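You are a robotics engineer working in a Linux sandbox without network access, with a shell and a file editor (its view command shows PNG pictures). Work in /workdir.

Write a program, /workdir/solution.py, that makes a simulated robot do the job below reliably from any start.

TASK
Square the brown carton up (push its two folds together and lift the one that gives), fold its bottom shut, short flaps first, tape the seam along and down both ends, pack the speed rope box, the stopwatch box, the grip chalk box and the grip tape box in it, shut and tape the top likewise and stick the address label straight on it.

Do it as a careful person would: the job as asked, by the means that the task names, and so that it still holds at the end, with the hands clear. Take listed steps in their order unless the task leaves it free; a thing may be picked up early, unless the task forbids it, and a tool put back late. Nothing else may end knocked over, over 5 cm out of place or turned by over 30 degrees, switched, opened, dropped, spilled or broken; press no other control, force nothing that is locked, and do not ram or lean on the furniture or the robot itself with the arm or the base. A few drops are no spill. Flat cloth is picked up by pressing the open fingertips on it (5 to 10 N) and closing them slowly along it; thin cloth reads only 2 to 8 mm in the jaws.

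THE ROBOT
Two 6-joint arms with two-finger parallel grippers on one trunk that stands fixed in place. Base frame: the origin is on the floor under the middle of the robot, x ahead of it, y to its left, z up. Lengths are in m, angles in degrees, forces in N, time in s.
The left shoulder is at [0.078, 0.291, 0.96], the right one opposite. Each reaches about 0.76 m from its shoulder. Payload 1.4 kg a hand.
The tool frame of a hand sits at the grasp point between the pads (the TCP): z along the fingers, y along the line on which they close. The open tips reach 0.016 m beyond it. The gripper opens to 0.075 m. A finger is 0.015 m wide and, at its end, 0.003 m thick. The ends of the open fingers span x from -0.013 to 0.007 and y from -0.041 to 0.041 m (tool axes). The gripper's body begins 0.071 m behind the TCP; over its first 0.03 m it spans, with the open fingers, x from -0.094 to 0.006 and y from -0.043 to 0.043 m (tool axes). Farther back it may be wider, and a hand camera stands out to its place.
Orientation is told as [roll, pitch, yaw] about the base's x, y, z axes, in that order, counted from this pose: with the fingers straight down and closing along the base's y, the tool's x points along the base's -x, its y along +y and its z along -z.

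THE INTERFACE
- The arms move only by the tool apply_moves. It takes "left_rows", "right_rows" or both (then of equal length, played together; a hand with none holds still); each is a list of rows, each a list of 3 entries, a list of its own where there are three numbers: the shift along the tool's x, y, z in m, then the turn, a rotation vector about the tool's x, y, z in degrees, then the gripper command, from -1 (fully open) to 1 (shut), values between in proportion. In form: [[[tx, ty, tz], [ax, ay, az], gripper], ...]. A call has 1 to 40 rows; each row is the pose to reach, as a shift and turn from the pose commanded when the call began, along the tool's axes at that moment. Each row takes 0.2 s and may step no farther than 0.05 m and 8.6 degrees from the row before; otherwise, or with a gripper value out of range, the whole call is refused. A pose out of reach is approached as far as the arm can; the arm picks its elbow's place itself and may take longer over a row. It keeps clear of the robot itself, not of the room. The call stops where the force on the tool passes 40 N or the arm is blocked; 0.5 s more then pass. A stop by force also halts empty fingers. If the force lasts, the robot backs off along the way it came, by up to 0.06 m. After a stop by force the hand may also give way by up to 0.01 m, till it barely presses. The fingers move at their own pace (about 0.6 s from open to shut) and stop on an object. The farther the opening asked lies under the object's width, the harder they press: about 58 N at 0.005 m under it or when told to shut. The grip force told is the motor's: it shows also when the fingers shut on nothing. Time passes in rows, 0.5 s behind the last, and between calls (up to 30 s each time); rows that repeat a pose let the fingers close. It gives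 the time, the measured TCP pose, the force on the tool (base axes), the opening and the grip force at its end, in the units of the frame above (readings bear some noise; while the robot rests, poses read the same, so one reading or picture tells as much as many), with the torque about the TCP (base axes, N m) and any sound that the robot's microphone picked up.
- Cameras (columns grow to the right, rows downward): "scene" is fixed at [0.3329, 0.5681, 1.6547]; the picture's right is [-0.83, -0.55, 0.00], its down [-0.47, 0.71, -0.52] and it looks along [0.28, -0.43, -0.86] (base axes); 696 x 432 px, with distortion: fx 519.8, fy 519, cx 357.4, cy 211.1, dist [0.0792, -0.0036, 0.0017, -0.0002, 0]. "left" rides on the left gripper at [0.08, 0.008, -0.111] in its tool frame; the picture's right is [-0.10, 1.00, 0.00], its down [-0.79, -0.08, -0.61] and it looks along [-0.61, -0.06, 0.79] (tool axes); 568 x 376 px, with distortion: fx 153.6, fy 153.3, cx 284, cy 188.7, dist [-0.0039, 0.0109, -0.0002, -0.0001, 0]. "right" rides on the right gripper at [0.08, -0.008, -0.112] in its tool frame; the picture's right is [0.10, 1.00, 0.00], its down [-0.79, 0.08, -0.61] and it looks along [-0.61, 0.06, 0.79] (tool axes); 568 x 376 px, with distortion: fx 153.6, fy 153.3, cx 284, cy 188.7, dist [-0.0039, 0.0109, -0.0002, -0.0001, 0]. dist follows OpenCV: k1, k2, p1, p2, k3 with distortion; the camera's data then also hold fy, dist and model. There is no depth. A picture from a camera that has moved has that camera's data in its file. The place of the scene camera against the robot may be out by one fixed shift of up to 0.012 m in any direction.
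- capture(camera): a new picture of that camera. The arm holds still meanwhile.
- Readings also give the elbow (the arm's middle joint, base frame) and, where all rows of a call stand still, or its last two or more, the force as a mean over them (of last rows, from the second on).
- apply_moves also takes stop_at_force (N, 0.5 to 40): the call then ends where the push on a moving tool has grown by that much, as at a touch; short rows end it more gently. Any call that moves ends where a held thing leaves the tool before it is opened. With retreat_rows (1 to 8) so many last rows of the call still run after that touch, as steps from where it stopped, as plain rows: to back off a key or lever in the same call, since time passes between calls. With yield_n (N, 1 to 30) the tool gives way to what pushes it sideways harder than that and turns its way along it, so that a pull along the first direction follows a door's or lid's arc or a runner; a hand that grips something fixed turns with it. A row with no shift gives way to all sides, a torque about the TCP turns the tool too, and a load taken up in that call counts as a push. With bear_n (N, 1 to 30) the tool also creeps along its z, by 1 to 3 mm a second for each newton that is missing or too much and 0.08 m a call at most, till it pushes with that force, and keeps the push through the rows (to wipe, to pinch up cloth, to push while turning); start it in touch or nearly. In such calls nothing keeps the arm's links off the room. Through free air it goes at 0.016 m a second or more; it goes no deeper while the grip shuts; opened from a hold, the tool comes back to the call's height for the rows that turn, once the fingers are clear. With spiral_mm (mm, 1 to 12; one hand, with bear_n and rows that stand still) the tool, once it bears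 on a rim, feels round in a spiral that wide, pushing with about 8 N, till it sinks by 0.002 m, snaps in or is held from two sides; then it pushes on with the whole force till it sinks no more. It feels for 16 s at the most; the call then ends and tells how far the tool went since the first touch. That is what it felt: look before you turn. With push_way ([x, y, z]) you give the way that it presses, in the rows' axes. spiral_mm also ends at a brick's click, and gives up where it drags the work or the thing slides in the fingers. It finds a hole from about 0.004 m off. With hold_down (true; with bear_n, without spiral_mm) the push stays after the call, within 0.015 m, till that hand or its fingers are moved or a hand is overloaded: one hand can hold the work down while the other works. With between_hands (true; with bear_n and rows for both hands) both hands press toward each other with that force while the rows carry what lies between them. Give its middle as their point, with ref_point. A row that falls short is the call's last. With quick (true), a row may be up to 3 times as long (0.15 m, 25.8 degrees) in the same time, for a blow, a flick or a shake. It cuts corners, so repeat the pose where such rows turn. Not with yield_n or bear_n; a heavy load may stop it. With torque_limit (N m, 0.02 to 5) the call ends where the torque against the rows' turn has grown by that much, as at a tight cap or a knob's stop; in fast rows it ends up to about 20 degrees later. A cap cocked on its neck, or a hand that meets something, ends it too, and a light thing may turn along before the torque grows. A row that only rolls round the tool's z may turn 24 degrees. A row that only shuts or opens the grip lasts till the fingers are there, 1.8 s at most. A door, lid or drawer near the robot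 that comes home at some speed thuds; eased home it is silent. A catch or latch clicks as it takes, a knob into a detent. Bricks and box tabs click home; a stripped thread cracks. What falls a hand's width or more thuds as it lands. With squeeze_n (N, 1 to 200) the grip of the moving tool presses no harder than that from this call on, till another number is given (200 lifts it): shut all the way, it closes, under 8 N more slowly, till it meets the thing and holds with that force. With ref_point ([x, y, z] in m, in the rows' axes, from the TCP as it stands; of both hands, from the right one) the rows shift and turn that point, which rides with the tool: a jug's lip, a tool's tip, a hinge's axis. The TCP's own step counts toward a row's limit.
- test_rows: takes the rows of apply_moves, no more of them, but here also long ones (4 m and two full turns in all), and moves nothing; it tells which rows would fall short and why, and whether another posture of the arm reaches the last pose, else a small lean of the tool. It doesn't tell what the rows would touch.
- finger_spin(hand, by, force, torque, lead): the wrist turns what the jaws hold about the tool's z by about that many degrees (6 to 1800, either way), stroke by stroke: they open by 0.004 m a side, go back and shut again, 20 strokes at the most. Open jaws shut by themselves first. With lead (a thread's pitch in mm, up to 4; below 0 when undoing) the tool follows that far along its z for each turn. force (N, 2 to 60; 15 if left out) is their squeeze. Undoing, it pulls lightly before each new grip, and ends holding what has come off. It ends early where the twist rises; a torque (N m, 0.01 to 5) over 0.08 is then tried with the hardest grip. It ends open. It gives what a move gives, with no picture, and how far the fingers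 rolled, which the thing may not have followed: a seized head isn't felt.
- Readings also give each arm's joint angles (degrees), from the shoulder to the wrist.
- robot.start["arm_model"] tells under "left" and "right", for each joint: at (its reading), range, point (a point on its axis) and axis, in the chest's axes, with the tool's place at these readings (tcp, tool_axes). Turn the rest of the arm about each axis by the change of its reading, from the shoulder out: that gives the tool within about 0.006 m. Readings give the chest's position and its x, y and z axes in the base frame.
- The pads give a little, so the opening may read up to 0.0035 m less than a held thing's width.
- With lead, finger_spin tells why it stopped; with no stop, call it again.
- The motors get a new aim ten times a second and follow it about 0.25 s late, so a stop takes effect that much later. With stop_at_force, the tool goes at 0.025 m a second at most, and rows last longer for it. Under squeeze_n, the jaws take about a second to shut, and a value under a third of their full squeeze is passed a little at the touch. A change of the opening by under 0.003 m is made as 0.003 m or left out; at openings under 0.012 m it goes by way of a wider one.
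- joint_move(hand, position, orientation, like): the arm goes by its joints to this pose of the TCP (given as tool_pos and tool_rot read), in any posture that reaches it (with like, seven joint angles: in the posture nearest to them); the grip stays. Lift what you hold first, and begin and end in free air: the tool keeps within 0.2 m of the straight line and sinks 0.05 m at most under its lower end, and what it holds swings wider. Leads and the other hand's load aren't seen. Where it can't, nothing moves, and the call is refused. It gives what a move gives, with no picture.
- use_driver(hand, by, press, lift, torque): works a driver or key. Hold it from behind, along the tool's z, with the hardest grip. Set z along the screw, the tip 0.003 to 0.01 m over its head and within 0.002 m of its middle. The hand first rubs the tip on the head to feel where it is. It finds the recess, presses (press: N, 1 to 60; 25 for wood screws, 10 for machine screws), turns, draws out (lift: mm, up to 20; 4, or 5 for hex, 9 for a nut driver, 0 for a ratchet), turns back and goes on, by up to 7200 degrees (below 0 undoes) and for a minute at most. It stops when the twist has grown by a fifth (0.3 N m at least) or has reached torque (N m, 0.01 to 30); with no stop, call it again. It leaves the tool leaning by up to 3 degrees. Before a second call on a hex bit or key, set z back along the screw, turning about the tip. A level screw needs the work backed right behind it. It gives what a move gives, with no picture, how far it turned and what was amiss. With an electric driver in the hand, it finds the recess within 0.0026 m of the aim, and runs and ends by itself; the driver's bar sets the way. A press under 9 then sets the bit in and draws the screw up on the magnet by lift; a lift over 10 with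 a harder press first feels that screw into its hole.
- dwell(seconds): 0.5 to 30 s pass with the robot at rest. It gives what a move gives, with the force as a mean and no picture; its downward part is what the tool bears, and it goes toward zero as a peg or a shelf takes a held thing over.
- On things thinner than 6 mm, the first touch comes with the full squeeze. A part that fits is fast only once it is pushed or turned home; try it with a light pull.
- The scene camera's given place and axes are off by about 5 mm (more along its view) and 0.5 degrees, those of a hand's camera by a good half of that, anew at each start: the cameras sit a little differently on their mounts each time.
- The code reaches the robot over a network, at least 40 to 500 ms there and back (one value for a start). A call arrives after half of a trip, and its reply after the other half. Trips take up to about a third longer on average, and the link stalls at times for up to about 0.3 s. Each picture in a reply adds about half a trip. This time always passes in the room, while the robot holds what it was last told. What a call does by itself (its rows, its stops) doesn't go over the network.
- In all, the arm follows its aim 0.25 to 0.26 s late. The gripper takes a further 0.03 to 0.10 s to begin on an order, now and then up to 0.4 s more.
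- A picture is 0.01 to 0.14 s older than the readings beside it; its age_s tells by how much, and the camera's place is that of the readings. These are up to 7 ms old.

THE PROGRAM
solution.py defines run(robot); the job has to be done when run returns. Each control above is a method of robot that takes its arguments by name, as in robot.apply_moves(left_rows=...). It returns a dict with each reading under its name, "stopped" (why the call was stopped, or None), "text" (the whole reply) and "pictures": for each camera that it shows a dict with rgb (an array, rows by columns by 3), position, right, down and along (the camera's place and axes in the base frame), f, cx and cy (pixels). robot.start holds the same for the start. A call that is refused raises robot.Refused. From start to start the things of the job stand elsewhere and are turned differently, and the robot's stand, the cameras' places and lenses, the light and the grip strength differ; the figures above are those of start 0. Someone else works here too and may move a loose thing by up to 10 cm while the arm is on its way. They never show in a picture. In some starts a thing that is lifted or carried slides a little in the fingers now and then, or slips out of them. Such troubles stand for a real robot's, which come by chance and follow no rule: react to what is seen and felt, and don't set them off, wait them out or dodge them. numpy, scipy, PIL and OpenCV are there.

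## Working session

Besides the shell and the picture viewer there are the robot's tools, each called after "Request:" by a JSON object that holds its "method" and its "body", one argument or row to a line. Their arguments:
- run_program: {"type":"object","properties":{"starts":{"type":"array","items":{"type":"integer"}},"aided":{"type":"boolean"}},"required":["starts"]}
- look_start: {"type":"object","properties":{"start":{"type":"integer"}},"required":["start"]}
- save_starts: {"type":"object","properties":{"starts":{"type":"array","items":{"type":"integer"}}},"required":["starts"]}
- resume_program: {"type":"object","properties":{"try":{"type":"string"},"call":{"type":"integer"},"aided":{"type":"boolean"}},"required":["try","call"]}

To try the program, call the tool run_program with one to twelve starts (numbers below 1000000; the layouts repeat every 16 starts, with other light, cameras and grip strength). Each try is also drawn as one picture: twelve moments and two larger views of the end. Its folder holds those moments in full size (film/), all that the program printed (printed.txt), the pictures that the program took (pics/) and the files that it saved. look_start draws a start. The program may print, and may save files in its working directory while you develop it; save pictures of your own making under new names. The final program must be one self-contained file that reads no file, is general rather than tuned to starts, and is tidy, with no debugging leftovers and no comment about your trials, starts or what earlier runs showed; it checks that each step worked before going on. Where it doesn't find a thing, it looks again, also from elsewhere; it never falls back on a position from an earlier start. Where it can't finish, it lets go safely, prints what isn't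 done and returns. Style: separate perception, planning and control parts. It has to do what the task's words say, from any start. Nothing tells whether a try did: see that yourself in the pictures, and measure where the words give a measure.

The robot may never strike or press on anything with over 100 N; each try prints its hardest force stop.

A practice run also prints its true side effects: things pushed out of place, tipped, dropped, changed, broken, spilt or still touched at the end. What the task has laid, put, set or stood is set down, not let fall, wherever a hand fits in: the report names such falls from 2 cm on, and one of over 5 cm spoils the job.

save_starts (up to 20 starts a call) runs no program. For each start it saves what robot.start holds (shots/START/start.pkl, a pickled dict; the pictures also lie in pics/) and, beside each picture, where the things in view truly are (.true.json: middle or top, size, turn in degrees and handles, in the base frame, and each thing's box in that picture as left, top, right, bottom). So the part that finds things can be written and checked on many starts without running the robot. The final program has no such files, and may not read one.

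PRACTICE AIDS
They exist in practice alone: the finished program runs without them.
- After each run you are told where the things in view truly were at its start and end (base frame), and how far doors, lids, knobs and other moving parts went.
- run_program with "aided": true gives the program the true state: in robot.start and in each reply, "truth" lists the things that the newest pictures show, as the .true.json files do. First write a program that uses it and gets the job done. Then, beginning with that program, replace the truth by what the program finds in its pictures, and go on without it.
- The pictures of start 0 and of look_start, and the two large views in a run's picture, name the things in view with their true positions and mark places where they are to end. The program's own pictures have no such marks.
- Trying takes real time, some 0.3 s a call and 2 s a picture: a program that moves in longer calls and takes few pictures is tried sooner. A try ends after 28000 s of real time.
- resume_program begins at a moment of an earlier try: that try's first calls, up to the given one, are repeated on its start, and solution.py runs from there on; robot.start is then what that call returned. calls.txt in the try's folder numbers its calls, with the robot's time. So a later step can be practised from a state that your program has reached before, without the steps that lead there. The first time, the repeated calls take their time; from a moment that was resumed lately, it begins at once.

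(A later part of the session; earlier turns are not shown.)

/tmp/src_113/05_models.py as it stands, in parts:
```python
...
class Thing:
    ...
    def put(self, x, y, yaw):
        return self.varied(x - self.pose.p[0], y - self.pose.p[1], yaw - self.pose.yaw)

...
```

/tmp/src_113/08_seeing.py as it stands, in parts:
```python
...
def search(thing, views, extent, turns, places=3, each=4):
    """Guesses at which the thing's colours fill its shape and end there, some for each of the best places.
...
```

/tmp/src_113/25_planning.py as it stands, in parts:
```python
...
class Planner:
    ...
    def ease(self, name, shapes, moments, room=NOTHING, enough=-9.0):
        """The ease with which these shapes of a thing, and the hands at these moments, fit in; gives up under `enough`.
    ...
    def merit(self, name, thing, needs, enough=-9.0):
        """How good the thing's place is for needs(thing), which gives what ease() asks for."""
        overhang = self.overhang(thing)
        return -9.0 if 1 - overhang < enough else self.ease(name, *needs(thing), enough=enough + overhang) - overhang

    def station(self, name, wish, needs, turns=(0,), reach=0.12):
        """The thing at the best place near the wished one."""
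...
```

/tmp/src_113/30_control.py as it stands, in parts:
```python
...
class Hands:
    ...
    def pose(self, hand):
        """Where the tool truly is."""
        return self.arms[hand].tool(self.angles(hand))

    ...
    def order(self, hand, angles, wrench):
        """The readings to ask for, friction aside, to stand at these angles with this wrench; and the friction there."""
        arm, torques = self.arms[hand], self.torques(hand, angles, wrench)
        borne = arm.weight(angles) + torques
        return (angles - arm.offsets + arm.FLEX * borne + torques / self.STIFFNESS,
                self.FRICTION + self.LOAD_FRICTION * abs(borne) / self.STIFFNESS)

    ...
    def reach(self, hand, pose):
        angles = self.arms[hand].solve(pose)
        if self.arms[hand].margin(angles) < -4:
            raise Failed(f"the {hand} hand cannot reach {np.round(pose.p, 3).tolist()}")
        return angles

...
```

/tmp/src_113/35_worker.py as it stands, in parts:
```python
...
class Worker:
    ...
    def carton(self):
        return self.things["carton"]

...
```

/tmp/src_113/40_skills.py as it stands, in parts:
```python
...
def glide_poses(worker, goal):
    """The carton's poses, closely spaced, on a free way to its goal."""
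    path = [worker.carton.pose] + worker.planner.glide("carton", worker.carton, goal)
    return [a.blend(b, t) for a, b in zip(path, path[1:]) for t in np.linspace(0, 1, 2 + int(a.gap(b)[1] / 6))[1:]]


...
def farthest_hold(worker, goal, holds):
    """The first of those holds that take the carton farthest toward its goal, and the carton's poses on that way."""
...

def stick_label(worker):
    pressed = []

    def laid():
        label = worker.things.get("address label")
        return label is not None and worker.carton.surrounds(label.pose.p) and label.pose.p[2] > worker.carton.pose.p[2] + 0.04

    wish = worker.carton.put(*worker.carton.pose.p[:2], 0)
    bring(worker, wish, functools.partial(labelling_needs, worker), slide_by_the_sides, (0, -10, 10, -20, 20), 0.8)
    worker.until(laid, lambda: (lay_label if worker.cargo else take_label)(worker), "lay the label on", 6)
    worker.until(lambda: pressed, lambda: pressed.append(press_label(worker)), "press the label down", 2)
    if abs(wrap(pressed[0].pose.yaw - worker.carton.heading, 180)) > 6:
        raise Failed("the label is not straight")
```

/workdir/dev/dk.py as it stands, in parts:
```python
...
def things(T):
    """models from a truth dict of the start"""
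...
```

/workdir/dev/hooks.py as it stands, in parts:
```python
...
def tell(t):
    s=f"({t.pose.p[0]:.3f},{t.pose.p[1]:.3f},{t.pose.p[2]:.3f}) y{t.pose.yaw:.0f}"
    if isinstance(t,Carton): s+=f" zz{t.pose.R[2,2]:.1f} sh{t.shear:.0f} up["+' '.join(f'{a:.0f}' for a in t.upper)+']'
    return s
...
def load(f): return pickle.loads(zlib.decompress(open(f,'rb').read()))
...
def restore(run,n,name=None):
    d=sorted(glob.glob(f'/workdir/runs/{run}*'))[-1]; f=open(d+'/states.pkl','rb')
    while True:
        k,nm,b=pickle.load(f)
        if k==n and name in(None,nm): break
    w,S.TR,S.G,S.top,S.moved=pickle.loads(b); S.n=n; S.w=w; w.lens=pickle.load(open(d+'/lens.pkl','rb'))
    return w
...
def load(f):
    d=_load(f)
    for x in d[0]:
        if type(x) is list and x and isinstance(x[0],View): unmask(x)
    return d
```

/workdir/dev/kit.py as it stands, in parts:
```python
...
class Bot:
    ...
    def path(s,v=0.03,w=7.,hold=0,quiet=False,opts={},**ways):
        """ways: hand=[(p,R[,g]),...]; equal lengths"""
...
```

```bash
cd /workdir/dev; cat src/25_planning.py; grep -n "class Arm" -A110 src/00_geometry.py src/05_models.py | cut -d- -f3- | head -170
```

```text
# =====================================================================================
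# Planning: places, grasps, viewpoints and routes
# =====================================================================================

HOME, PARK, HIGH = vec(5, 10, 85, 65, 90, 0), vec(-15, 10, 85, 65, 90, 0), vec(0, 5, 70, 60, 90, 0)
LOOKOUTS = [vec(*posture)
            for posture in itertools.product((-15, 0, 15, 30), (-10, 12, 35), (65, 85, 105), (25, 55, 80), (60, 90, 120), (0,))]
LOOKOUTS += [vec(*posture) for posture in itertools.product((-5, 5, 15), (45,), (55,), (30, 55), (60, 90), (-80,))]
SIDE_ZONE = Block(Pose((0.5, -0.855, TABLE)), (1.0, 0.4, 0.15))
NOTHING = np.zeros((0, 4))


def clearance(balls, obstacles):
    return (obstacles.distances(balls[:, :3]) - balls[:, 3]).min(initial=1.0)


def apart(first, second):
    """The gap between two arms' balls. The robot keeps a wide berth about its upper arms."""
    radii = [balls[:, 3] + 0.04 * (np.arange(len(balls)) >= len(balls) - 5) for balls in (first, second)]
    return (np.linalg.norm(first[:, None, :3] - second[:, :3], axis=-1) - radii[0][:, None] - radii[1]).min()


class Limb:
    """An arm as it stands, with its jaws' opening and the balls, in the tool's frame, of what it carries."""

    def __init__(self, arm, angles, jaws, cargo=NOTHING):
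        self.arm, self.angles, self.jaws, self.cargo = arm, angles, jaws, cargo

    def at(self, angles):
        return Limb(self.arm, angles, self.jaws, self.cargo)

    def balls(self):
        return np.vstack([placed(self.cargo, self.arm.tool(self.angles)), arm_balls(self.arm, self.angles, self.jaws)])

    def ways_off(self):
        """Postures above this one."""
        tool = self.arm.tool(self.angles)
        shifts = (0.05 * Z, 0.12 * Z, 0.04 * Z - 0.06 * tool.R[:, 2])
        postures = [self.arm.solve(self.arm.eased(tool + shift)) for shift in shifts]
        return [posture for posture in postures if self.arm.margin(posture) > 0]


class Planner:
    """Plans among the things as they were last seen. An ease of 1 is comfortable, one of 0 only just possible."""

    def __init__(self, arms, things):
        self.arms, self.things = arms, things

    def others(self, *names):
        return [thing for name, thing in self.things.items() if thing and name not in names + ("mat",)]

    def without(self, *names):
        return Planner(self.arms, {name: thing for name, thing in self.things.items() if name not in names})

    def obstacles(self, *without):
        return Blocks([SIDE_ZONE] + hulls(self.others(*without)))

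    def table(self):
        mat = self.things.get("mat") or Mat(Pose((0.35, 0, MAT)))
        return Blocks([Block(mat.pose @ Pose((0.5 - MAT_SIZE[0] / 2, 0, -0.1)), (1, 2, 0.2))])

    def overhang(self, thing):
        """The penalty for standing out over the table's front or left edge; for the carton, over the mat's edges."""
        local = self.things["mat"].pose.local(thing.footing())[:, :2]
        off_table = max(-local[:, 0].min() - MAT_SIZE[0] / 2, local[:, 1].max() - 0.43)
        off_mat = (abs(local) - MAT_SIZE[:2] / 2).max()
        return max(0, off_table - 0.03) / 0.03 + np.clip(off_mat - 0.03, 0, 0.05) / 0.25 * isinstance(thing, Carton)

    def foothold(self, way):
        """The ease of a fingertip that presses on the mat: it would catch on the mat's edge."""
        tip = self.things["mat"].pose.local(way.pose.at(TIP))
        if way.push is None or way.push[2] >= 0 or tip[2] > 0.01:
            return 1.0
        return 0.4 + max(-0.012, (MAT_SIZE[:2] / 2 - abs(tip[:2])).min()) / 0.03

    def room_for(self, shapes, moments):
        """Balls that cover these shapes, and the arms at these moments."""
        limbs = [Limb(self.arms[hand], self.arms[hand].solve(way.pose_for(self.arms[hand])),
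                      WIDE if way.jaws is None else way.jaws)
                 for moment in moments for hand, way in moment.items()]
        return np.vstack([NOTHING, *map(thing_balls, shapes), *(limb.balls() for limb in limbs if limb.angles is not None)])

    def ease(self, name, shapes, moments, room=NOTHING, enough=-9.0):
        """The ease with which these shapes of a thing, and the hands at these moments, fit in; gives up under `enough`.

        The shapes also have to leave some room free, which is given by balls."""
        obstacles, table, fingers = self.obstacles(name), self.table(), 2 * len(FINGER_BALLS)
        worst = min(1.0, clearance(room, Blocks(hulls(shapes))) / 0.02,
                    *(clearance(thing_balls(shape), obstacles) / 0.012 for shape in shapes))
        for moment in moments:
            bodies = []
            for hand, way in moment.items():
                arm = self.arms[hand]
                pose = arm.eased(way.pose, 8) if way.loose else way.pose
                angles = arm.solve(pose)
                worst = min(worst, (arm.margin(angles) + 1) / 8, 1 - pose.gap(way.pose)[1] / 40)
                if worst < enough or angles is None:
                    return worst
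                bodies.append(arm_balls(arm, angles, WIDE if way.jaws is None else way.jaws))
                tips, rest = bodies[-1][:fingers], bodies[-1][fingers:]
                rising = np.vstack([bodies[-1][:fingers + len(BODY_BALLS)] + (0, 0, height, 0) for height in (0.035, 0.07)])
                room = min(clearance(np.vstack([tips, rising]), obstacles), clearance(rest, obstacles) - 0.005,
                           clearance(rest, table))
                worst = min(worst, room / 0.012, self.foothold(way))
            if len(bodies) == 2:
                elbows = min(apart(first[-9:], second) for first, second in (bodies, bodies[::-1]))
                worst = min(worst, apart(*bodies) / 0.012, (elbows - 0.005) / 0.035)
        return worst

    def merit(self, name, thing, needs, enough=-9.0):
        """How good the thing's place is for needs(thing), which gives what ease() asks for."""
        overhang = self.overhang(thing)
        return -9.0 if 1 - overhang < enough else self.ease(name, *needs(thing), enough=enough + overhang) - overhang

    def station(self, name, wish, needs, turns=(0,), reach=0.12):
        """The thing at the best place near the wished one."""
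        steps = np.arange(-reach, reach + 1e-6, 0.015)
        best, best_score = wish, -9.0
        for cost, *change in sorted((math.hypot(x, y) / 0.3 + abs(turn) / 70, x, y, turn) for x in steps for y in steps
                                    for turn in turns):
            if 1 - cost < best_score:
                break
            score = self.merit(name, wish.varied(*change), needs, best_score + cost) - cost
            if score > best_score:
                best, best_score = wish.varied(*change), score
        return best

    def glide(self, name, thing, goal):
        """Poses by which a thing slides to its goal, clear of the others."""
        obstacles, balls = self.obstacles(name), placed(thing_balls(thing), thing.pose.inverse())
        first, last = [clearance(placed(balls, pose), obstacles) for pose in (thing.pose, goal.pose)]

        def slack(path):
            poses = [a.blend(b, t) for a, b in zip([thing.pose] + path, path) for t in np.linspace(0.1, 1, 10)]
            wanted = np.interp(np.linspace(0, 1, len(poses) + 1)[1:], (0, 0.4, 0.6, 1),
                               np.minimum(0.012, (first, 1, 1, last)) - 0.002)
            return min(0, *(clearance(placed(balls, pose), obstacles) - least for pose, least in zip(poses, wanted)))

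        path, halfway, steps = [goal.pose], (thing.pose.p + goal.pose.p) / 2, (-0.1, -0.05, -0.02, 0, 0.02, 0.05, 0.1)
        if slack(path) < 0:
            bends = sorted(itertools.product(steps[:-1], steps, (0.5, 0.1, 0.9)), key=lambda bend: math.hypot(*bend[:2]))
            path = max([path] + [[Pose(halfway + (x, y, 0), thing.pose.blend(goal.pose, t).R), goal.pose] for x, y, t in bends],
                       key=slack)
        return path

    def box_holds(self, name):
        """The ways to take hold of a box where it lies, best first: score, hand and grasp."""
        box, holds = self.things[name], []
        for cost, grasp, opening in box_holds(box):
            if holds and 1 - cost < holds[0][0] - 0.4:
                break
            for hand in HANDS:
                way = Way(box.pose @ grasp, opening)
                score = self.ease(name, [], [{hand: way}], enough=0.2)
                if score > 0.2:
                    holds = sorted(holds + [(score - cost, hand, Way(grasp, opening))], key=lambda hold: -hold[0])
        return holds

    def drag(self, name, spot):
        """The hand, its touch and the goal for drawing a box toward a spot; None if there is no way."""
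        box, mat = self.things[name], self.things["mat"]
        step = [] if box.on_the_mat() else [mat.but(pose=mat.pose + 0.015 * Z)]
        obstacles, balls = Blocks([SIDE_ZONE] + hulls(self.others(name) + step)), thing_balls(box)

        def room(there):
            shift = np.r_[there.pose.p - box.pose.p, 0]
            return min(clearance(balls + t * shift, obstacles) for t in np.linspace(0.1, 1, 10))

        def worth(there, cost, hand, touch):
            return self.ease(name, [], [{hand: Way(there.pose @ touch, SHUT)}], enough=-1) - cost

        def far(there):
            outreach = min(np.linalg.norm((there.pose.p - arm.base.p)[:2]) for arm in self.arms.values())
            return np.linalg.norm(there.pose.p - spot.pose.p) + 4 * max(0, outreach - 0.58)

        touches = [(cost, hand, touch) for hand, arm in self.arms.items() for cost, touch in box_drags(arm, box)
                   if arm.reaches(box.pose @ touch) > 0]
        touches = sorted(touches, key=lambda touch: -worth(box, *touch))[:12]
        goals = [box.varied(length * cosd(way), length * sind(way), 0) for way in range(0, 360, 15)
                 for length in (0.02, 0.04, 0.07, 0.1)]
        for goal in sorted(goals, key=far):
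            if not touches or far(goal) > far(box) - 0.008:
                return None
            if room(goal) > min(0.002, room(box) - 0.001):
                best = max(touches, key=lambda touch: min(worth(box, *touch), worth(goal, *touch)))
                if worth(goal, *best) > min(worth(box, *touches[0]), -0.6) - 0.3 > -2.2:
                    return *best[1:], goal

    def route(self, limb, goal, other, other_at_last):
        """The postures by which an arm gets to its goal, and by how much it keeps more than the wanted clearance.

        Near its start and its goal, it may be as close to things as it has to be there."""
        obstacles, table, beside, arm = self.obstacles(), self.table(), other.balls(), limb.arm

        def room(angles, beside=beside):
            balls = limb.at(angles).balls()
            return min(clearance(balls, obstacles), clearance(balls, table), apart(balls, beside) + 0.005,
                       (arm.margin(angles) + 3) / 100)

        ends = [(arm.tool(limb.angles).p, room(limb.angles) - 0.004),
                (arm.tool(goal).p, room(goal, other_at_last.balls()) - 0.004)]

        @functools.cache
        def slack(a, b):
            postures = np.linspace(nodes[a], nodes[b], 2 + int(abs(nodes[a] - nodes[b]).max() / 3))[1:]
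            return min(room(q) - min(0.025, *(least + 0.1 * np.linalg.norm(arm.tool(q).p - p) for p, least in ends))
                       for q in postures)

        nodes, stages = [limb.angles, goal], []
        for postures in (limb.ways_off(), [HOME, PARK, HIGH], limb.at(goal).ways_off()):
            stages.append([()] + [(len(nodes) + k,) for k in range(len(postures))])
            nodes += postures
        paths = sorted(((0, *sum(vias, ()), 1) for vias in itertools.product(*stages)),
                       key=lambda path: sum(abs(nodes[a] - nodes[b]) @ (2, 2, 1.5, 1, 1, 0.5) + 5
                                            for a, b in zip(path, path[1:])))
        best = None
        for path in paths:
            least = min(slack(a, b) for a, b in zip(path, path[1:]))
            if best is None or least > best[1]:
                best = [nodes[k] for k in path[1:]], least
            if least >= 0:
                break
        return best

    def routes(self, limbs, goals):
        """The hands' routes in their best order, and their least slack; one hand may have to wait aside first."""
        best, orders = None, list(itertools.permutations(goals.items()))
        last = {hand: limb.at(goals.get(hand, limb.angles)) for hand, limb in limbs.items()}
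        for legs in orders + [((order[1][0], PARK), *order) for order in orders if len(order) > 1]:
            now, plan, least = dict(limbs), [], 1.0
            for hand, goal in legs:
                postures, slack = self.route(now[hand], goal, now[OTHER[hand]], last[OTHER[hand]])
                now[hand], least = now[hand].at(goal), min(least, slack)
                plan.append((hand, postures))
            if best is None or least > best[1] + 0.003 * (len(legs) > 2):
                best = plan, least
            if least >= 0:
                break
        return best

    def lookout(self, limb, other, lens, points, hiding, seen_from, facing=None):
        """The posture that shows these points best, past the hiding blocks and from elsewhere than the places seen from.

        They may be of a surface that is facing some way."""
        arm, lens, beside, hiding = limb.arm, copy.copy(lens), other.balls(), Blocks(hiding)

        def worth(angles):
            lens.pose = arm.tool(angles) @ arm.mount
            rays = points - lens.pose.p
            distances = np.linalg.norm(rays, axis=1)
            rays, centres = rays / distances[:, None], beside[:, :3] - lens.pose.p
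            along = rays @ centres.T
            behind_arm = ((centres ** 2).sum(1) - along ** 2 < beside[:, 3] ** 2) & (along > 0) & (along < distances[:, None])
            seen = lens.shows(points) & ~behind_arm.any(1) & (hiding.hits(lens.pose.p, rays).min(0, initial=9) > distances)
            novelty = min([1.0] + [np.linalg.norm(lens.pose.p - place) / 0.2 for place in seen_from])
            fullness = np.minimum(1, 0.25 / distances) * (1 if facing is None else np.maximum(0, -rays @ facing))
            return (seen * fullness).mean() * (0.2 + 0.8 * novelty) - abs(angles - limb.angles).max() / 600

        obstacles, table = self.obstacles(), self.table()
        for angles in sorted(LOOKOUTS + [limb.angles], key=worth, reverse=True):
            balls = limb.at(angles).balls()
            if angles is limb.angles or min(clearance(balls, obstacles), clearance(balls, table) - 0.03, apart(balls, beside),
                                            arm.margin(angles) / 200) > 0.04:
                return angles
src/00_geometry.py:128:class Arm:
    """Kinematics of one arm, with its calibration. Joint vectors are in degrees: true angles, or readings of them."""

    LOW = vec(-148, -88, 17, -88, 2, -118)
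    HIGH = vec(173, 118, 175, 88, 178, 118)
    UPPER, FORE, WRIST = 0.264, vec(-0.06, 0, 0.245), 0.074
    TOOL = vec(0.044, 0, 0.1663)
    FLEX = vec(0.035, 0.035, 0.04, 0.55, 0.7, 0.5)  # degrees for each N m that the motors do not notice

    def __init__(self, name):
        self.name = name
        self.side = SIDE[name]
        self.base = self.nominal_base = Pose((0.06, -0.3 * self.side, 0.96))
        self.offsets = np.zeros(6)
        self.mount = self.nominal_mount = None

    def chain(self, angles, base=None):
        """Shoulder, elbow and the two wrist points, and the tool's pose."""
        s, base = self.side, base or self.base
        R = base.R @ rz(s * angles[0])
        shoulder = base.p + 0.02 * R[:, 0]
        R = R @ ry(angles[1])
        elbow = shoulder + self.UPPER * R[:, 2]
        R = R @ ry(angles[2])
        wrist = elbow + R @ self.FORE
        R = R @ ry(angles[3])
        cuff = wrist + self.WRIST * R[:, 2]
        R = R @ rx(s * (angles[4] - 90)) @ rz(s * angles[5])
        return np.array([shoulder, elbow, wrist, cuff]), Pose(cuff + R @ self.TOOL, R)

    def tool(self, angles):
        return self.chain(angles)[1]

    def nominal(self, readings):
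        """The pose that the robot tells at these readings."""
        return self.chain(readings, self.nominal_base)[1]

    def solve(self, pose):
        """The angles of the elbow-up posture at this pose, or None if it is too far."""
        s = self.side
        w = self.base.local(pose.p - pose.R @ self.TOOL)
        turn = atand(w[1], w[0])
        M = rz(-turn) @ self.base.R.T @ pose.R
        swing, pitch = atand(-M[1, 2], math.hypot(M[0, 2], M[2, 2])), atand(M[0, 2], M[2, 2])
        N = (ry(pitch) @ rx(swing)).T @ M
        r = math.hypot(w[0], w[1]) - 0.02 - self.WRIST * sind(pitch)
        z = w[2] - self.WRIST * cosd(pitch)
        fore = math.hypot(*self.FORE)
        c = (r * r + z * z - self.UPPER ** 2 - fore ** 2) / (2 * self.UPPER * fore)
        if abs(c) > 1:
            return None
        bend = math.degrees(math.acos(c))
        lift = atand(r, z) - atand(fore * sind(bend), self.UPPER + fore * cosd(bend))
        elbow = bend - atand(self.FORE[0], self.FORE[2])
        return vec(s * turn, lift, elbow, wrap(pitch - lift - elbow), 90 + s * swing, s * atand(N[1, 0], N[0, 0]))

    def jacobian(self, angles):
        """Motion of the tool (linear, angular) for a radian of each joint."""
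        (shoulder, elbow, wrist, cuff), tool = self.chain(angles)
        pitch = self.base.R @ rz(self.side * angles[0])[:, 1]
        swing = np.cross(pitch, unit(cuff - wrist))
        points = np.array([self.base.p, shoulder, elbow, wrist, cuff, cuff])
        turns = np.array([self.side * Z, pitch, pitch, pitch, self.side * swing, self.side * tool.R[:, 2]])
        return np.hstack([np.cross(turns, tool.p - points), turns]).T

    def weight(self, angles):
        """The torques with which the motors bear the arm itself."""
        joints, tool = self.chain(angles)
        points = np.vstack([(joints[1:] + joints[:-1]) / 2, joints[3], tool.at(-0.035, 0, -0.1)])
        wrenches = vec(11.8, 8.8, 4.4, 3.4, 7.4)[:, None] * np.hstack([np.tile(Z, (5, 1)), np.cross(points - tool.p, Z)])
        return np.r_[0, np.triu(self.jacobian(angles).T[1:] @ wrenches.T).sum(1)]

    def margin(self, angles):
        """Degrees left to the nearest joint limit, or the like to the trunk and to a straight elbow; negative if out of reach."""
        if angles is None:
            return -99.0
        readings = angles - self.offsets
        joints, tool = self.chain(readings, self.nominal_base)
        points = np.vstack([joints[2:], tool.at([(0.08, 0, -0.125), (-0.06, 0.03, -0.09), (-0.06, -0.03, -0.09)])])
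        points[:, 1] = abs(points[:, 1])
        trunk = np.linalg.norm(np.maximum(points - (0.103, 0.267, 0.83), 0), axis=1) - (0.11, 0.101, 0.085, 0.115, 0.115)
        return min((readings - self.LOW).min(), (self.HIGH - readings).min(), 300 * trunk.min(), (readings[2] - 27) / 3)

    def reaches(self, pose):
        return self.margin(self.solve(pose))

    def eased(self, pose, margin=3.0):
        """The pose, leaning about the fingertips toward the shoulder as little as it takes to be within reach."""
        across, tips = unit(np.cross(pose.p - self.base.p, Z)), pose.at(TIP)
        for lean in range(0, 41, 2):
            R = rotation(lean * across) @ pose.R
            if self.reaches(Pose(tips - R @ TIP, R)) >= margin:
                return Pose(tips - R @ TIP, R)
        return pose


class Camera:
    """The pose and the lens with which a picture was taken."""

    def __init__(self, picture):
        u, _, v = np.linalg.svd(np.column_stack([picture["right"], picture["down"], picture["along"]]))
        self.pose = Pose(picture["position"], u @ v)
        self.K = np.array([[picture["f"], 0, picture["cx"]], [0, picture.get("fy", picture["f"]), picture["cy"]], [0, 0, 1]])
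        self.dist = np.array(picture.get("dist", [0] * 5), float)

    def project(self, points):
        """Pixels of these points; those far off the camera's axis come out far off the picture."""
        c = self.pose.local(points)
        ahead = c[..., 2] > 0.35 * np.linalg.norm(c, axis=-1)
        x, y = np.moveaxis(c[..., :2] / np.where(ahead, c[..., 2], 1.0)[..., None], -1, 0)
        k1, k2, p1, p2, k3 = self.dist
```

View /workdir/runs/113_start64/film.png

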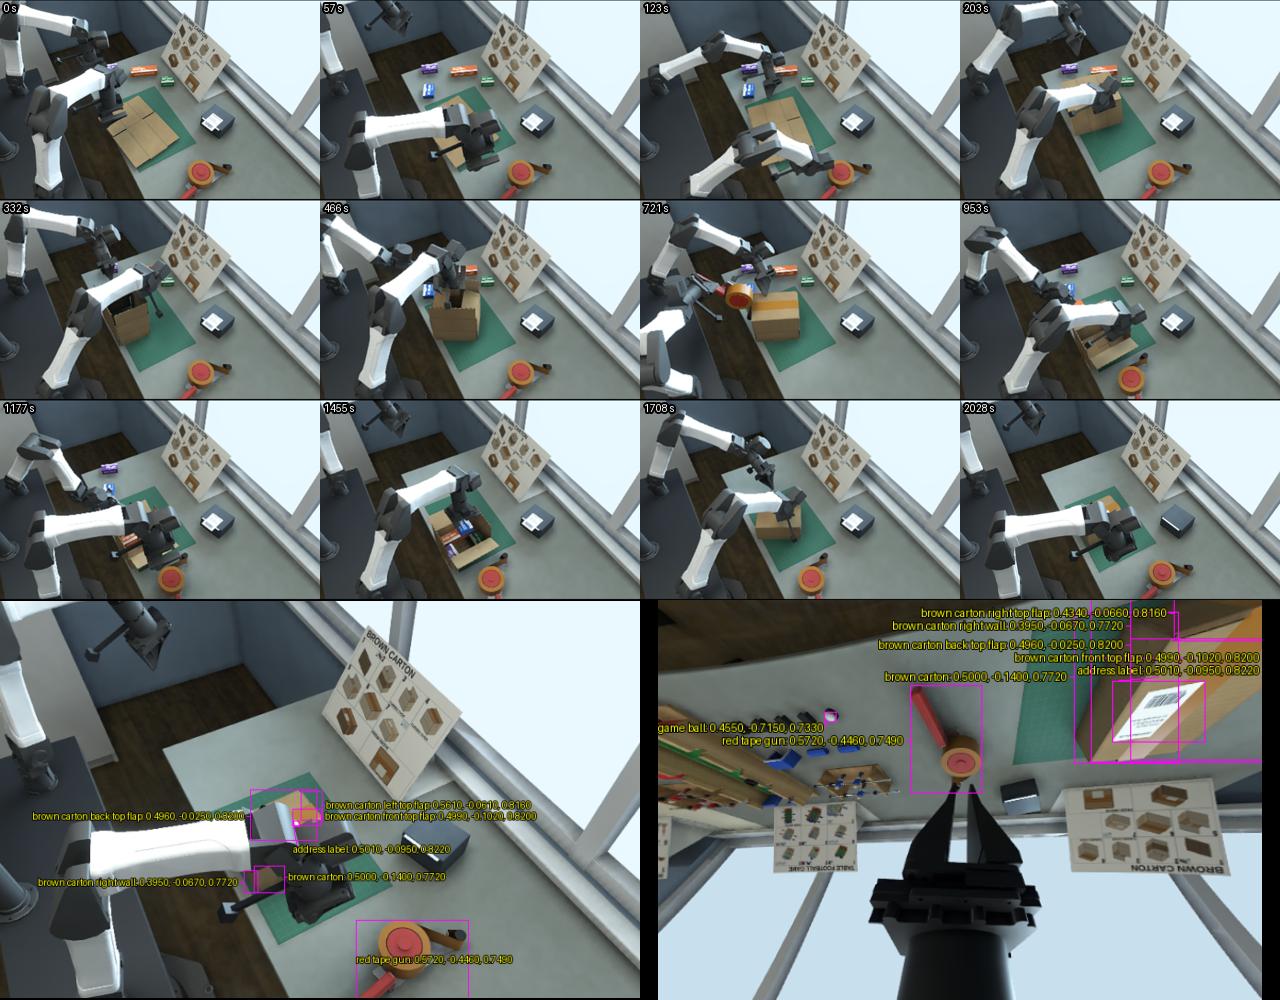

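```bash
cd /workdir/runs; for r in 113_*; do echo == $r; cut -c1-170 $r/printed.txt; ls $r/pics | wc -l; done; ls 113_start64/pics | tail -30
```

```text
== 113_start64
286
== 113_start65
While trying to move the grip tape box: the fingers did not get hold of the grip tape box
While trying to square the carton up: stopped in row 7 (right hand): the held thing left the tool; the commanded pose is now the measured one
298
== 113_start67
288
== 113_start69
While trying to square the carton up: stopped in row 12 (right hand): the force on the tool passed its limit at 40 N (the readings are from after the stop); the commanded
While trying to move the speed rope box: the fingers met something
328
== 113_start72
316
== 113_start73
While trying to square the carton up: stopped in row 9 (right hand): the force on the tool passed its limit at 40 N (the readings are from after the stop); the commanded 
While trying to tape the seam: stopped in row 8 (right hand): the held thing left the tool; the commanded pose is now the measured one
While trying to pack the speed rope box: stopped in row 6 (right hand): the held thing left the tool; the commanded pose is now the measured one
340
== 113_start76
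While trying to move the speed rope box: the fingers met something
306
== 113_start77
While trying to square the carton up: stopped in row 9 (right hand): the force on the tool passed its limit at 40 N (the readings are from after the stop); the commanded 
While trying to move the carton: stopped in row 11 (right hand): the arm was blocked (hand on something outside); the commanded pose is now the measured one
While trying to move the carton: stopped in row 11 (right hand): the arm was blocked (hand on something outside); the commanded pose is now the measured one
While trying to move the carton: stopped in row 11 (right hand): the arm was blocked (hand on something outside); the commanded pose is now the measured one
While trying to move the carton: stopped in row 11 (right hand): the arm was blocked (hand on something outside); the commanded pose is now the measured one
While trying to move the carton: stopped in row 11 (right hand): the arm was blocked (hand on something outside); the commanded pose is now the measured one
Stopped: could not move the carton. Not done: sticking the label on.
314
== 113_start78
While trying to move the grip chalk box: stopped in row 6 (left hand): the held thing left the tool; the commanded pose is now the measured one
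While trying to move the grip tape box: the fingers did not get hold of the grip tape box
While trying to move the grip tape box: stopped in row 5 (left hand): the held thing left the tool; the commanded pose is now the measured one
While trying to move the grip tape box: stopped in row 5 (left hand): the held thing left the tool; the commanded pose is now the measured one
While trying to move the grip tape box: stopped in row 5 (left hand): the held thing left the tool; the commanded pose is now the measured one
While trying to move the grip tape box: stopped in row 5 (left hand): the held thing left the tool; the commanded pose is now the measured one
While trying to pack the grip tape box: could not move the grip tape box
While trying to move the stopwatch box: stopped in row 10 (left hand): the held thing left the tool; the commanded pose is now the measured one
While trying to put the tape gun back: stopped in row 5 (right hand): the held thing left the tool; the commanded pose is now the measured one
442
725_left.json
725_left.png
726_right.json
726_right.png
751_right.json
751_right.png
754_right.json
754_right.png
756_left.json
756_left.png
758_right.json
758_right.png
772_right.json
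772_right.png
782_left.json
782_left.png
783_right.json
783_right.png
785_right.json
785_right.png
790_right.json
790_right.png
794_left.json
794_left.png
796_left.json
796_left.png
817_left.json
817_left.png
820_right.json
820_right.png
```

```bash
cd /workdir/runs; cat 113_start64/pics/725_left.json | head -c 600; echo; python - <<'E'
import glob,json,numpy as np
for r in ['64','73']:
    for f in sorted(glob.glob(f'113_start{r}/pics/*.json'))[-24:]:
        j=json.load(open(f)); print(f[-14:],np.round(j['position'],2),np.round(j['along'],1))
E
```

```text
{"position": [0.318, 0.0444, 0.8729], "right": [0.5648, 0.8212, 0.0812], "down": [0.1712, -0.2128, 0.9619], "along": [0.8073, -0.5294, -0.2608], "f": 153.6, "cx": 284.0, "cy": 188.7, "fy": 153.3, "dist": [-0.0039, 0.0109, -0.0002, -0.0001, 0], "model": "radial", "age_s": 0.105}
659_right.json [ 0.51 -0.22  0.96] [ 0.4  0.8 -0.4]
/676_left.json [0.31 0.12 0.84] [ 0.7 -0.7  0.1]
680_right.json [ 0.33 -0.15  0.99] [ 0.8  0.6 -0.2]
/700_left.json [0.47 0.16 0.92] [ 0.3 -1.  -0. ]
701_right.json [ 0.44 -0.28  0.95] [ 0.2  1.  -0.2]
/711_left.json [0.32 0.04 0.87] [ 0.8 -0.5 -0.3]
713_right.json [ 0.59 -0.23  1.  ] [-0.1  0.9 -0.4]
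715_right.json [ 0.35 -0.23  0.97] [ 0.6  0.2 -0.7]
717_right.json [ 0.44 -0.48  0.95] [-0.1 -0.3 -0.9]
/725_left.json [0.32 0.04 0.87] [ 0.8 -0.5 -0.3]
726_right.json [ 0.54 -0.22  1.03] [0.3 0.9 0.3]
751_right.json [ 0.45 -0.45  0.94] [-0.1 -0.3 -0.9]
754_right.json [ 0.66 -0.31  1.05] [ 0.2  0.9 -0.2]
/756_left.json [0.38 0.1  0.93] [ 0.5 -0.8 -0.2]
758_right.json [ 0.37 -0.64  0.88] [ 0.4  0.8 -0.4]
772_right.json [ 0.39 -0.5   0.87] [ 0.9  0.2 -0.4]
/782_left.json [0.38 0.1  0.93] [ 0.5 -0.8 -0.2]
783_right.json [ 0.37 -0.27  0.85] [ 0.9  0.5 -0. ]
785_right.json [ 0.61 -0.37  0.93] [ 0.5  0.7 -0.4]
790_right.json [ 0.57 -0.39  0.89] [ 0.5  0.7 -0.4]
/794_left.json [0.41 0.19 1.02] [ 0.7 -0.7 -0.3]
/796_left.json [0.59 0.24 0.99] [-0.1 -0.9 -0.3]
/817_left.json [0.53 0.05 0.91] [-0.1 -1.  -0. ]
820_right.json [ 0.36 -0.22  0.99] [ 0.9  0.3 -0.2]
/790_left.json [0.29 0.11 0.84] [ 0.7 -0.7  0.2]
794_right.json [ 0.31 -0.17  1.08] [ 0.8  0.5 -0.4]
/815_left.json [0.46 0.14 0.92] [ 0.3 -0.9 -0. ]
816_right.json [ 0.43 -0.3   0.95] [ 0.2  1.  -0.2]
/825_left.json [0.3  0.02 0.87] [ 0.8 -0.5 -0.2]
827_right.json [ 0.59 -0.25  1.  ] [-0.   0.9 -0.3]
829_right.json [ 0.35 -0.24  0.97] [ 0.6  0.2 -0.7]
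831_right.json [ 0.42 -0.49  0.96] [-0.1 -0.3 -0.9]
/839_left.json [0.3  0.02 0.87] [ 0.8 -0.5 -0.2]
840_right.json [ 0.54 -0.24  1.03] [0.3 0.9 0.3]
864_right.json [ 0.44 -0.46  0.94] [-0.1 -0.3 -1. ]
867_right.json [ 0.66 -0.33  1.05] [ 0.2  0.9 -0.2]
/869_left.json [0.38 0.08 0.93] [ 0.6 -0.8 -0.2]
872_right.json [ 0.34 -0.64  0.88] [ 0.4  0.8 -0.4]
883_right.json [ 0.23 -0.48  0.87] [ 0.9  0.2 -0.4]
885_right.json [ 0.36 -0.31  0.97] [ 0.7  0.1 -0.7]
/893_left.json [0.33 0.14 0.85] [ 0.9 -0.4 -0. ]
894_right.json [ 0.33 -0.26  0.84] [ 0.9  0.5 -0. ]
896_right.json [ 0.39 -0.34  0.92] [ 0.7  0.6 -0.4]
901_right.json [ 0.35 -0.34  0.88] [ 0.7  0.6 -0.4]
/905_left.json [0.38 0.11 1.02] [ 0.8 -0.5 -0.4]
/907_left.json [0.29 0.24 1.17] [ 0.9 -0.2 -0.4]
/926_left.json [0.48 0.06 0.92] [-0.  -1.  -0.1]
929_right.json [ 0.36 -0.23  0.99] [ 0.9  0.3 -0.2]
```

```bash
cd /workdir/runs; cat > ../dev/ends.py <<'E'
"""montage of the top's tape check (both ends) and the label picture; usage: ends.py RUNPREFIX"""
import glob,json,sys,numpy as np,cv2
rows=[]
for d in sorted(glob.glob(f'/workdir/runs/{sys.argv[1]}*/')):
    fs=sorted(glob.glob(d+'pics/*.json'),key=lambda f:int(f.split('/')[-1].split('_')[0])); J=[json.load(open(f)) for f in fs]
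    k=[i for i,(f,j) in enumerate(zip(fs,J)) if 'right' in f[-12:] and j['position'][0]>0.6 and j['position'][2]>0.99 and j['along'][1]>0.7 and i>len(fs)-40]
    if not k: print('none',d); continue
    k=k[-1]; ims=[]
    for i,pt in ((k,(0.56,-0.11,0.79)),(k+1,(0.42,-0.02,0.8)),(len(fs)-2,(0.48,-0.08,0.82))):
        j=J[i]; v=np.array(pt)-j['position']; c=np.array([j['right'],j['down'],j['along']])@v; u=(int(j['cx']+j['f']*c[0]/c[2]),int(j['cy']+j['f']*c[1]/c[2]))
        im=cv2.copyMakeBorder(cv2.imread(fs[i][:-4]+'png'),300,300,300,300,0); im=im[u[1]+300-75:u[1]+300+75,u[0]+300-105:u[0]+300+105].copy()
        if im.shape[:2]!=(150,210): im=np.zeros((150,210,3),np.uint8)
        cv2.putText(im,d.split('start')[-1][:-1],(2,14),0,0.5,(0,255,255),1); ims.append(im)
    rows.append(np.hstack(ims))
rows+=[rows[0]*0]*(len(rows)%2)
cv2.imwrite('/workdir/v/ends.png',np.vstack([np.hstack(rows[i:i+2]) for i in range(0,len(rows),2)]))
E
python ../dev/ends.py 113
```

```text
none /workdir/runs/113_start69/
none /workdir/runs/113_start76/
```

View /workdir/v/ends.png

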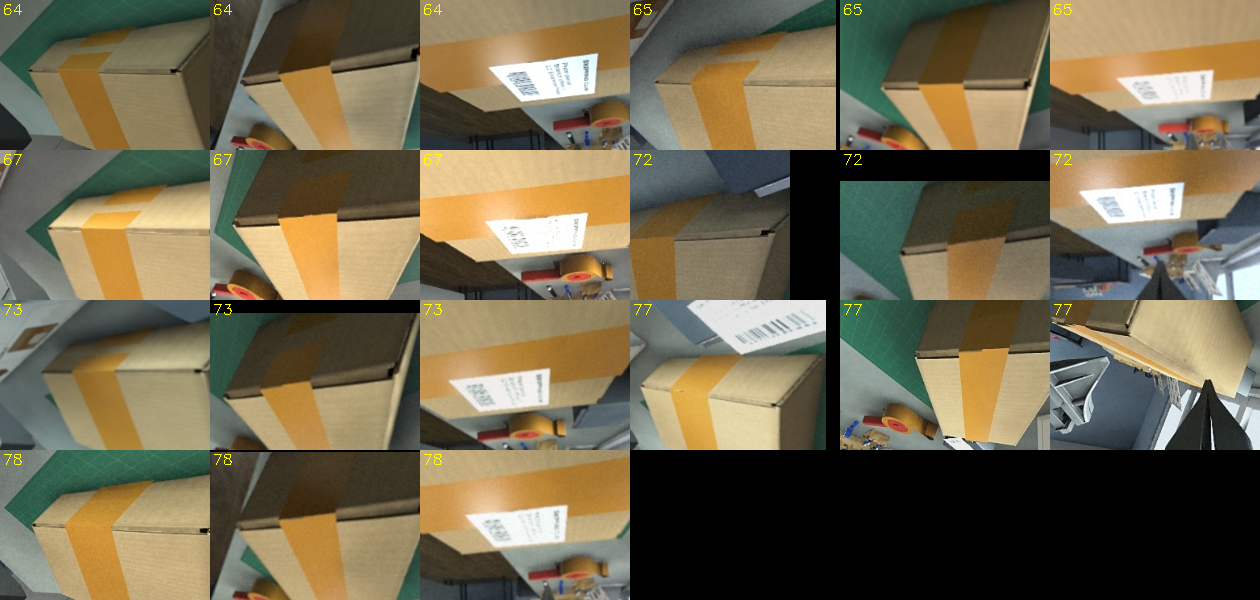

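```bash
cd /workdir/dev; cat > /tmp/b78.py <<'E'
import sys; sys.path.insert(0,'/workdir/dev')
from hooks import *
import os; os.chdir('/tmp')
def show(w,tag,all=False):
    wish = w.carton.put(*w.carton.pose.p[:2], 0); needs=functools.partial(sol.labelling_needs,w)
    goal=w.planner.station('carton',wish,needs,(0,-10,10,-20,20)); H=w.hands
    chosen=sol.farthest_hold(w,goal,sol.SLIDING_HOLDS)[0]
    print(tag,tell(w.carton)[:28],'->',tell(goal)[:28],'merit',round(w.planner.merit('carton',w.carton,needs),2),round(w.planner.merit('carton',goal,needs),2),len(sol.glide_poses(w,goal)))
    for hold in sol.SLIDING_HOLDS:
        try: _,poses=sol.farthest_hold(w,goal,[hold])
        except Failed: continue
        if not all and hold is not chosen: continue
        s=f"  {hold.keywords} n{len(poses)} ease {w.planner.ease('carton',[],[hold(w.carton,0,0.015)]):.2f}"
        for h,way in hold(w.carton,1,0).items():
            q=H.reach(h,way.pose); wr=np.r_[way.push,np.cross(way.pose.R@way.at,way.push)]; H.load[h]=None
            o,fr=H.order(h,q,wr); i=H.order(h,q,np.zeros(6))[0]
            s+=f" | {h[0]} {np.round(q).astype(int)} g{np.round(o-i,1)[3:5]} f{np.round(fr,1)[3:5]}"
        print(s)
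for run in sorted(glob.glob('/workdir/runs/11[12]*/trace.txt'))+glob.glob('/workdir/runs/106_start29/trace.txt'):
    m=re.search(r'(\d+) \d+s stick_label',open(run).read())
    if not m: continue
    r=run.split('/')[-2]; w=restore(r,int(m[1]),'stick_label')
    show(w,r,r[-2:] in ('45','40'))
    if r=='111_start45':
        w.things['carton']=w.carton.put(0.478,-0.025,-35); show(w,'77',True)
E
export OMP_NUM_THREADS=1 OPENBLAS_NUM_THREADS=1; python /tmp/b78.py; for r in ../runs/11[12]*; do echo $r; grep -A3 "take_by_the_sides:102" $r/moves.txt | tail -4 | sed -E 's/\|.*//; s/ +/ /g; s/\[ /[/g' | cut -c1-120 | head -3; done 2>/dev/null | head -80
```

```text
111_start38 (0.477,-0.103,0.772) y-40 zz -> (0.462,-0.043,0.772) y-0 zz1 merit -1.11 1.0 8
  {'turn': 0, 'pitch': -45} n8 ease 1.00 | l [ 24  63  67  15  46 -16] g[ 2.6 -7.3] f[1.  2.1] | r [ 24  26 152 -50 106  42] g[-7.8 -4.6] f[3.  1.3]
111_start40 (0.499,-0.011,0.772) y-29 zz -> (0.454,0.064,0.772) y-0 zz1. merit -1.09 0.97 5
  {'turn': 0, 'pitch': -45} n5 ease 1.00 | l [ 14  53  88   4  46 -15] g[ 2.4 -7.4] f[1.1 2.1] | r [ 30  33 136 -41 102  39] g[-7.4 -4.9] f[3.  1.4]
  {'turn': 0, 'pitch': -57} n5 ease 1.00 | l [ 13  51 101 -20  43 -13] g[ 2.2 -7.4] f[1.3 2. ] | r [ 34  38 140 -58 112  32] g[-6.6 -5.5] f[3.  1.5]
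111_start41 (0.477,-0.069,0.772) y-37 zz -> (0.462,-0.054,0.772) y-0 zz1 merit -0.49 0.98 7
  {'turn': 0, 'pitch': -45} n7 ease 1.00 | l [ 21  57  78   9  45 -15] g[ 2.5 -7.3] f[1.1 2.1] | r [ 28  28 148 -47 107  43] g[-7.9 -4.6] f[3.1 1.3]
111_start44 (0.483,-0.101,0.772) y-36 zz -> (0.468,-0.101,0.772) y-0 zz1 merit -0.16 1.0 6
  {'turn': 0, 'pitch': -45} n6 ease 1.00 | l [ 24  61  73   9  48 -11] g[ 1.9 -7.4] f[1.2 2.1] | r [ 20  26 151 -50 100  37] g[-7.1 -5.1] f[3.  1.4]
111_start45 (0.482,-0.028,0.772) y-30 zz -> (0.452,0.032,0.772) y0 zz1.0 merit -1.02 1.0 6
  {'turn': 0, 'pitch': -45} n6 ease 1.00 | l [ 17  52  90   2  47 -13] g[ 2.2 -7.4] f[1.1 2.1] | r [ 31  30 142 -45 104  40] g[-7.6 -4.8] f[3.  1.4]
  {'turn': 0, 'pitch': -57} n6 ease 1.00 | l [ 16  50 103 -22  44 -11] g[ 2.  -7.4] f[1.4 2. ] | r [ 35  36 146 -62 114  33] g[-6.7 -5.4] f[3.  1.4]
77 (0.478,-0.025,0.772) y-35 zz -> (0.448,0.035,0.772) y-0 zz1. merit -0.99 1.0 6
  {'turn': 0, 'pitch': -45} n6 ease 1.00 | l [ 16  55  84   9  44 -19] g[ 3.  -7.3] f[0.9 2.1] | r [ 35  30 142 -43 111  45] g[-8.2 -4.3] f[3.1 1.3]
  {'turn': 0, 'pitch': -57} n6 ease 1.00 | l [ 15  52  98 -15  40 -16] g[ 2.7 -7.3] f[1.2 2.1] | r [ 40  35 145 -58 121  38] g[-7.2 -5. ] f[3.  1.3]
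111_start46 (0.520,-0.035,0.772) y-32 zz -> (0.505,-0.035,0.772) y0 zz1. merit -0.12 1.0 6
  {'turn': 0, 'pitch': -45} n6 ease 1.00 | l [ 16  61  72  13  45 -16] g[ 2.6 -7.3] f[1.  2.1] | r [ 27  33 135 -41 102  38] g[-7.3 -5. ] f[3.  1.4]
112_start48 (0.486,-0.063,0.772) y-31 zz -> (0.486,-0.063,0.772) y0 zz1. merit 0.22 1.0 6
  {'turn': 0, 'pitch': -45} n6 ease 1.00 | l [ 20  55  84   3  48 -10] g[ 1.7 -7.4] f[1.2 2.1] | r [ 25  29 146 -47 100  37] g[-7.2 -5.1] f[3.  1.4]
112_start50 (0.475,-0.094,0.772) y-41 zz -> (0.475,-0.094,0.772) y0 zz1. merit -1.12 1.0 7
  {'turn': 0, 'pitch': -45} n7 ease 1.00 | l [ 23  62  68  16  45 -17] g[ 2.8 -7.3] f[1.  2.1] | r [ 27  26 151 -49 109  44] g[-8.  -4.4] f[3.1 1.3]
112_start52 (0.504,-0.088,0.772) y-32 zz -> (0.489,-0.073,0.772) y0 zz1. merit 0.23 1.0 6
  {'turn': 0, 'pitch': -45} n6 ease 1.00 | l [22 60 74  6 49 -9] g[ 1.5 -7.4] f[1.3 2.1] | r [ 19  31 144 -47  95  34] g[-6.7 -5.4] f[2.9 1.5]
112_start53 (0.479,-0.077,0.772) y-42 zz -> (0.464,0.028,0.772) y-0 zz1. merit -1.42 1.0 7
  {'turn': 0, 'pitch': -45} n7 ease 1.00 | l [ 21  63  66  20  43 -21] g[ 3.3 -7.2] f[0.9 2.1] | r [ 30  27 148 -45 112  47] g[-8.3 -4.1] f[3.1 1.2]
112_start55 (0.478,-0.070,0.772) y-35 zz -> (0.463,-0.025,0.772) y0 zz1. merit -1.06 0.99 6
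  {'turn': 0, 'pitch': -45} n6 ease 1.00 | l [ 21  57  80   8  46 -14] g[ 2.3 -7.4] f[1.1 2.1] | r [ 27  27 149 -48 105  41] g[-7.7 -4.7] f[3.  1.4]
112_start58 (0.496,-0.067,0.772) y-35 zz -> (0.436,-0.037,0.772) y-0 zz1 merit -0.86 1.0 6
  {'turn': 0, 'pitch': -45} n6 ease 1.00 | l [ 20  60  74  11  46 -15] g[ 2.4 -7.4] f[1.1 2.1] | r [ 26  30 144 -45 104  40] g[-7.6 -4.8] f[3.  1.4]
112_start59 (0.488,-0.061,0.772) y-37 zz -> (0.488,-0.061,0.772) y0 zz1. merit -0.61 1.0 7
  {'turn': 0, 'pitch': -45} n7 ease 1.00 | l [ 20  60  73  13  45 -17] g[ 2.8 -7.3] f[1.  2.1] | r [ 29  29 145 -45 107  43] g[-7.9 -4.5] f[3.1 1.3]
112_start63 (0.494,-0.066,0.772) y-34 zz -> (0.494,-0.051,0.772) y-0 zz1 merit -0.97 1.0 6
  {'turn': 0, 'pitch': -45} n6 ease 1.00 | l [ 20  59  76   8  46 -13] g[ 2.1 -7.4] f[1.2 2.1] | r [ 25  29 144 -46 102  39] g[-7.4 -4.9] f[3.  1.4]
../runs/111_start35
801 2256s take_by_the_sides:102 l lag[-1 0 2] F[0 0 0] w0.0 r lag[2 -1 1] F[1 0 -1] w0.0 
802 2259s take_by_the_sides:103 l lag[3 2 7] F[-4 -7 1] w0.0 r lag[4 -2 1] F[7 9 -2] w0.0 
803 2262s slide_by_the_sides:122 l lag[-6 -5 3] F[-6 -7 1] w0.0 r lag[-7 5 -4] F[3 8 0] w0.0 
../runs/111_start37
328 808s take_by_the_sides:102 l lag[-1 -1 -2] F[1 -1 -1] w0.0 r lag[1 1 -2] F[1 1 -1] w0.0 
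329 811s take_by_the_sides:103 l lag[2 1 -1] F[1 -10 -1] w0.0 r lag[2 -2 -3] F[1 10 -1] w0.0 
330 817s tumble_once:732 l lag[3 0 0] F[0 -9 0] w0.0 r lag[0 -1 -1] F[0 9 -1] w0.0 
../runs/111_start38
668 1730s take_by_the_sides:102 l lag[-1 0 1] F[0 0 0] w0.0 r lag[1 0 1] F[2 0 -3] w0.0 
669 1733s take_by_the_sides:103 l lag[6 -1 8] F[-6 -6 2] w0.0 r lag[2 -2 0] F[8 7 -2] w0.0 
670 1738s slide_by_the_sides:122 l lag[1 2 2] F[-2 -6 3] w0.0 r lag[-4 2 -3] F[2 11 -3] w0.0 
../runs/111_start40
804 1925s take_by_the_sides:102 l lag[1 1 0] F[0 1 1] w0.3 r lag[2 0 0] F[2 1 -3] w0.0 
805 1928s take_by_the_sides:103 l lag[4 4 7] F[-5 -6 2] w0.0 r lag[3 0 0] F[8 9 -3] w0.0 
806 1932s slide_by_the_sides:122 l lag[-4 -4 2] F[0 -10 0] w0.0 r lag[1 -5 -6] F[0 8 1] w0.0 
../runs/111_start41
735 2002s take_by_the_sides:102 l lag[-1 -1 1] F[0 0 0] w0.0 r lag[0 1 -1] F[1 0 -1] w0.0 
736 2005s take_by_the_sides:103 l lag[4 2 8] F[-6 -5 2] w0.0 r lag[1 0 0] F[6 7 -1] w0.0 
737 2010s slide_by_the_sides:122 l lag[-4 2 1] F[-4 -5 5] w0.0 r lag[-4 4 -3] F[2 11 -3] w0.0 
../runs/111_start42
364 892s take_by_the_sides:102 l lag[0 -1 -1] F[1 -1 -1] w0.0 r lag[0 -1 -1] F[0 0 0] w0.0 
365 895s take_by_the_sides:103 l lag[3 0 -1] F[3 -11 -2] w0.0 r lag[2 -2 -1] F[1 9 -1] w0.0 
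366 901s tumble_once:732 l lag[3 0 0] F[0 -9 -1] w0.0 r lag[0 -2 1] F[-1 9 0] w0.0 
../runs/111_start44
844 2208s take_by_the_sides:102 l lag[-1 -1 2] F[0 0 0] w0.4 r lag[1 -1 0] F[2 1 -2] w0.0 
845 2211s take_by_the_sides:103 l lag[5 0 8] F[-5 -7 1] w0.0 r lag[2 -1 0] F[7 8 -2] w0.0 
846 2215s slide_by_the_sides:122 l lag[2 4 1] F[-4 -5 5] w0.0 r lag[-4 3 -2] F[1 11 -2] w0.0 
../runs/111_start45
850 2062s take_by_the_sides:102 l lag[0 1 1] F[0 0 0] w0.4 r lag[0 0 0] F[2 1 -2] w0.0 
851 2065s take_by_the_sides:103 l lag[1 -2 8] F[-5 -8 1] w0.3 r lag[4 5 3] F[8 9 -3] w0.0 
854 2068s bring:33 r lag[0 0 0] F[0 0 0] w0.0 
../runs/111_start46
767 2018s take_by_the_sides:102 l lag[0 0 1] F[0 0 0] w0.0 r lag[1 0 0] F[2 1 -2] w0.0 
768 2021s take_by_the_sides:103 l lag[6 1 8] F[-5 -7 1] w0.0 r lag[3 0 1] F[8 9 -3] w0.0 
769 2025s slide_by_the_sides:122 l lag[0 4 0] F[-2 -7 2] w0.0 r lag[-2 4 -3] F[3 12 -4] w0.0 
../runs/112_start48
../runs/112_start49
../runs/112_start50
../runs/112_start52
../runs/112_start53
../runs/112_start55
../runs/112_start58
../runs/112_start59
../runs/112_start63
```

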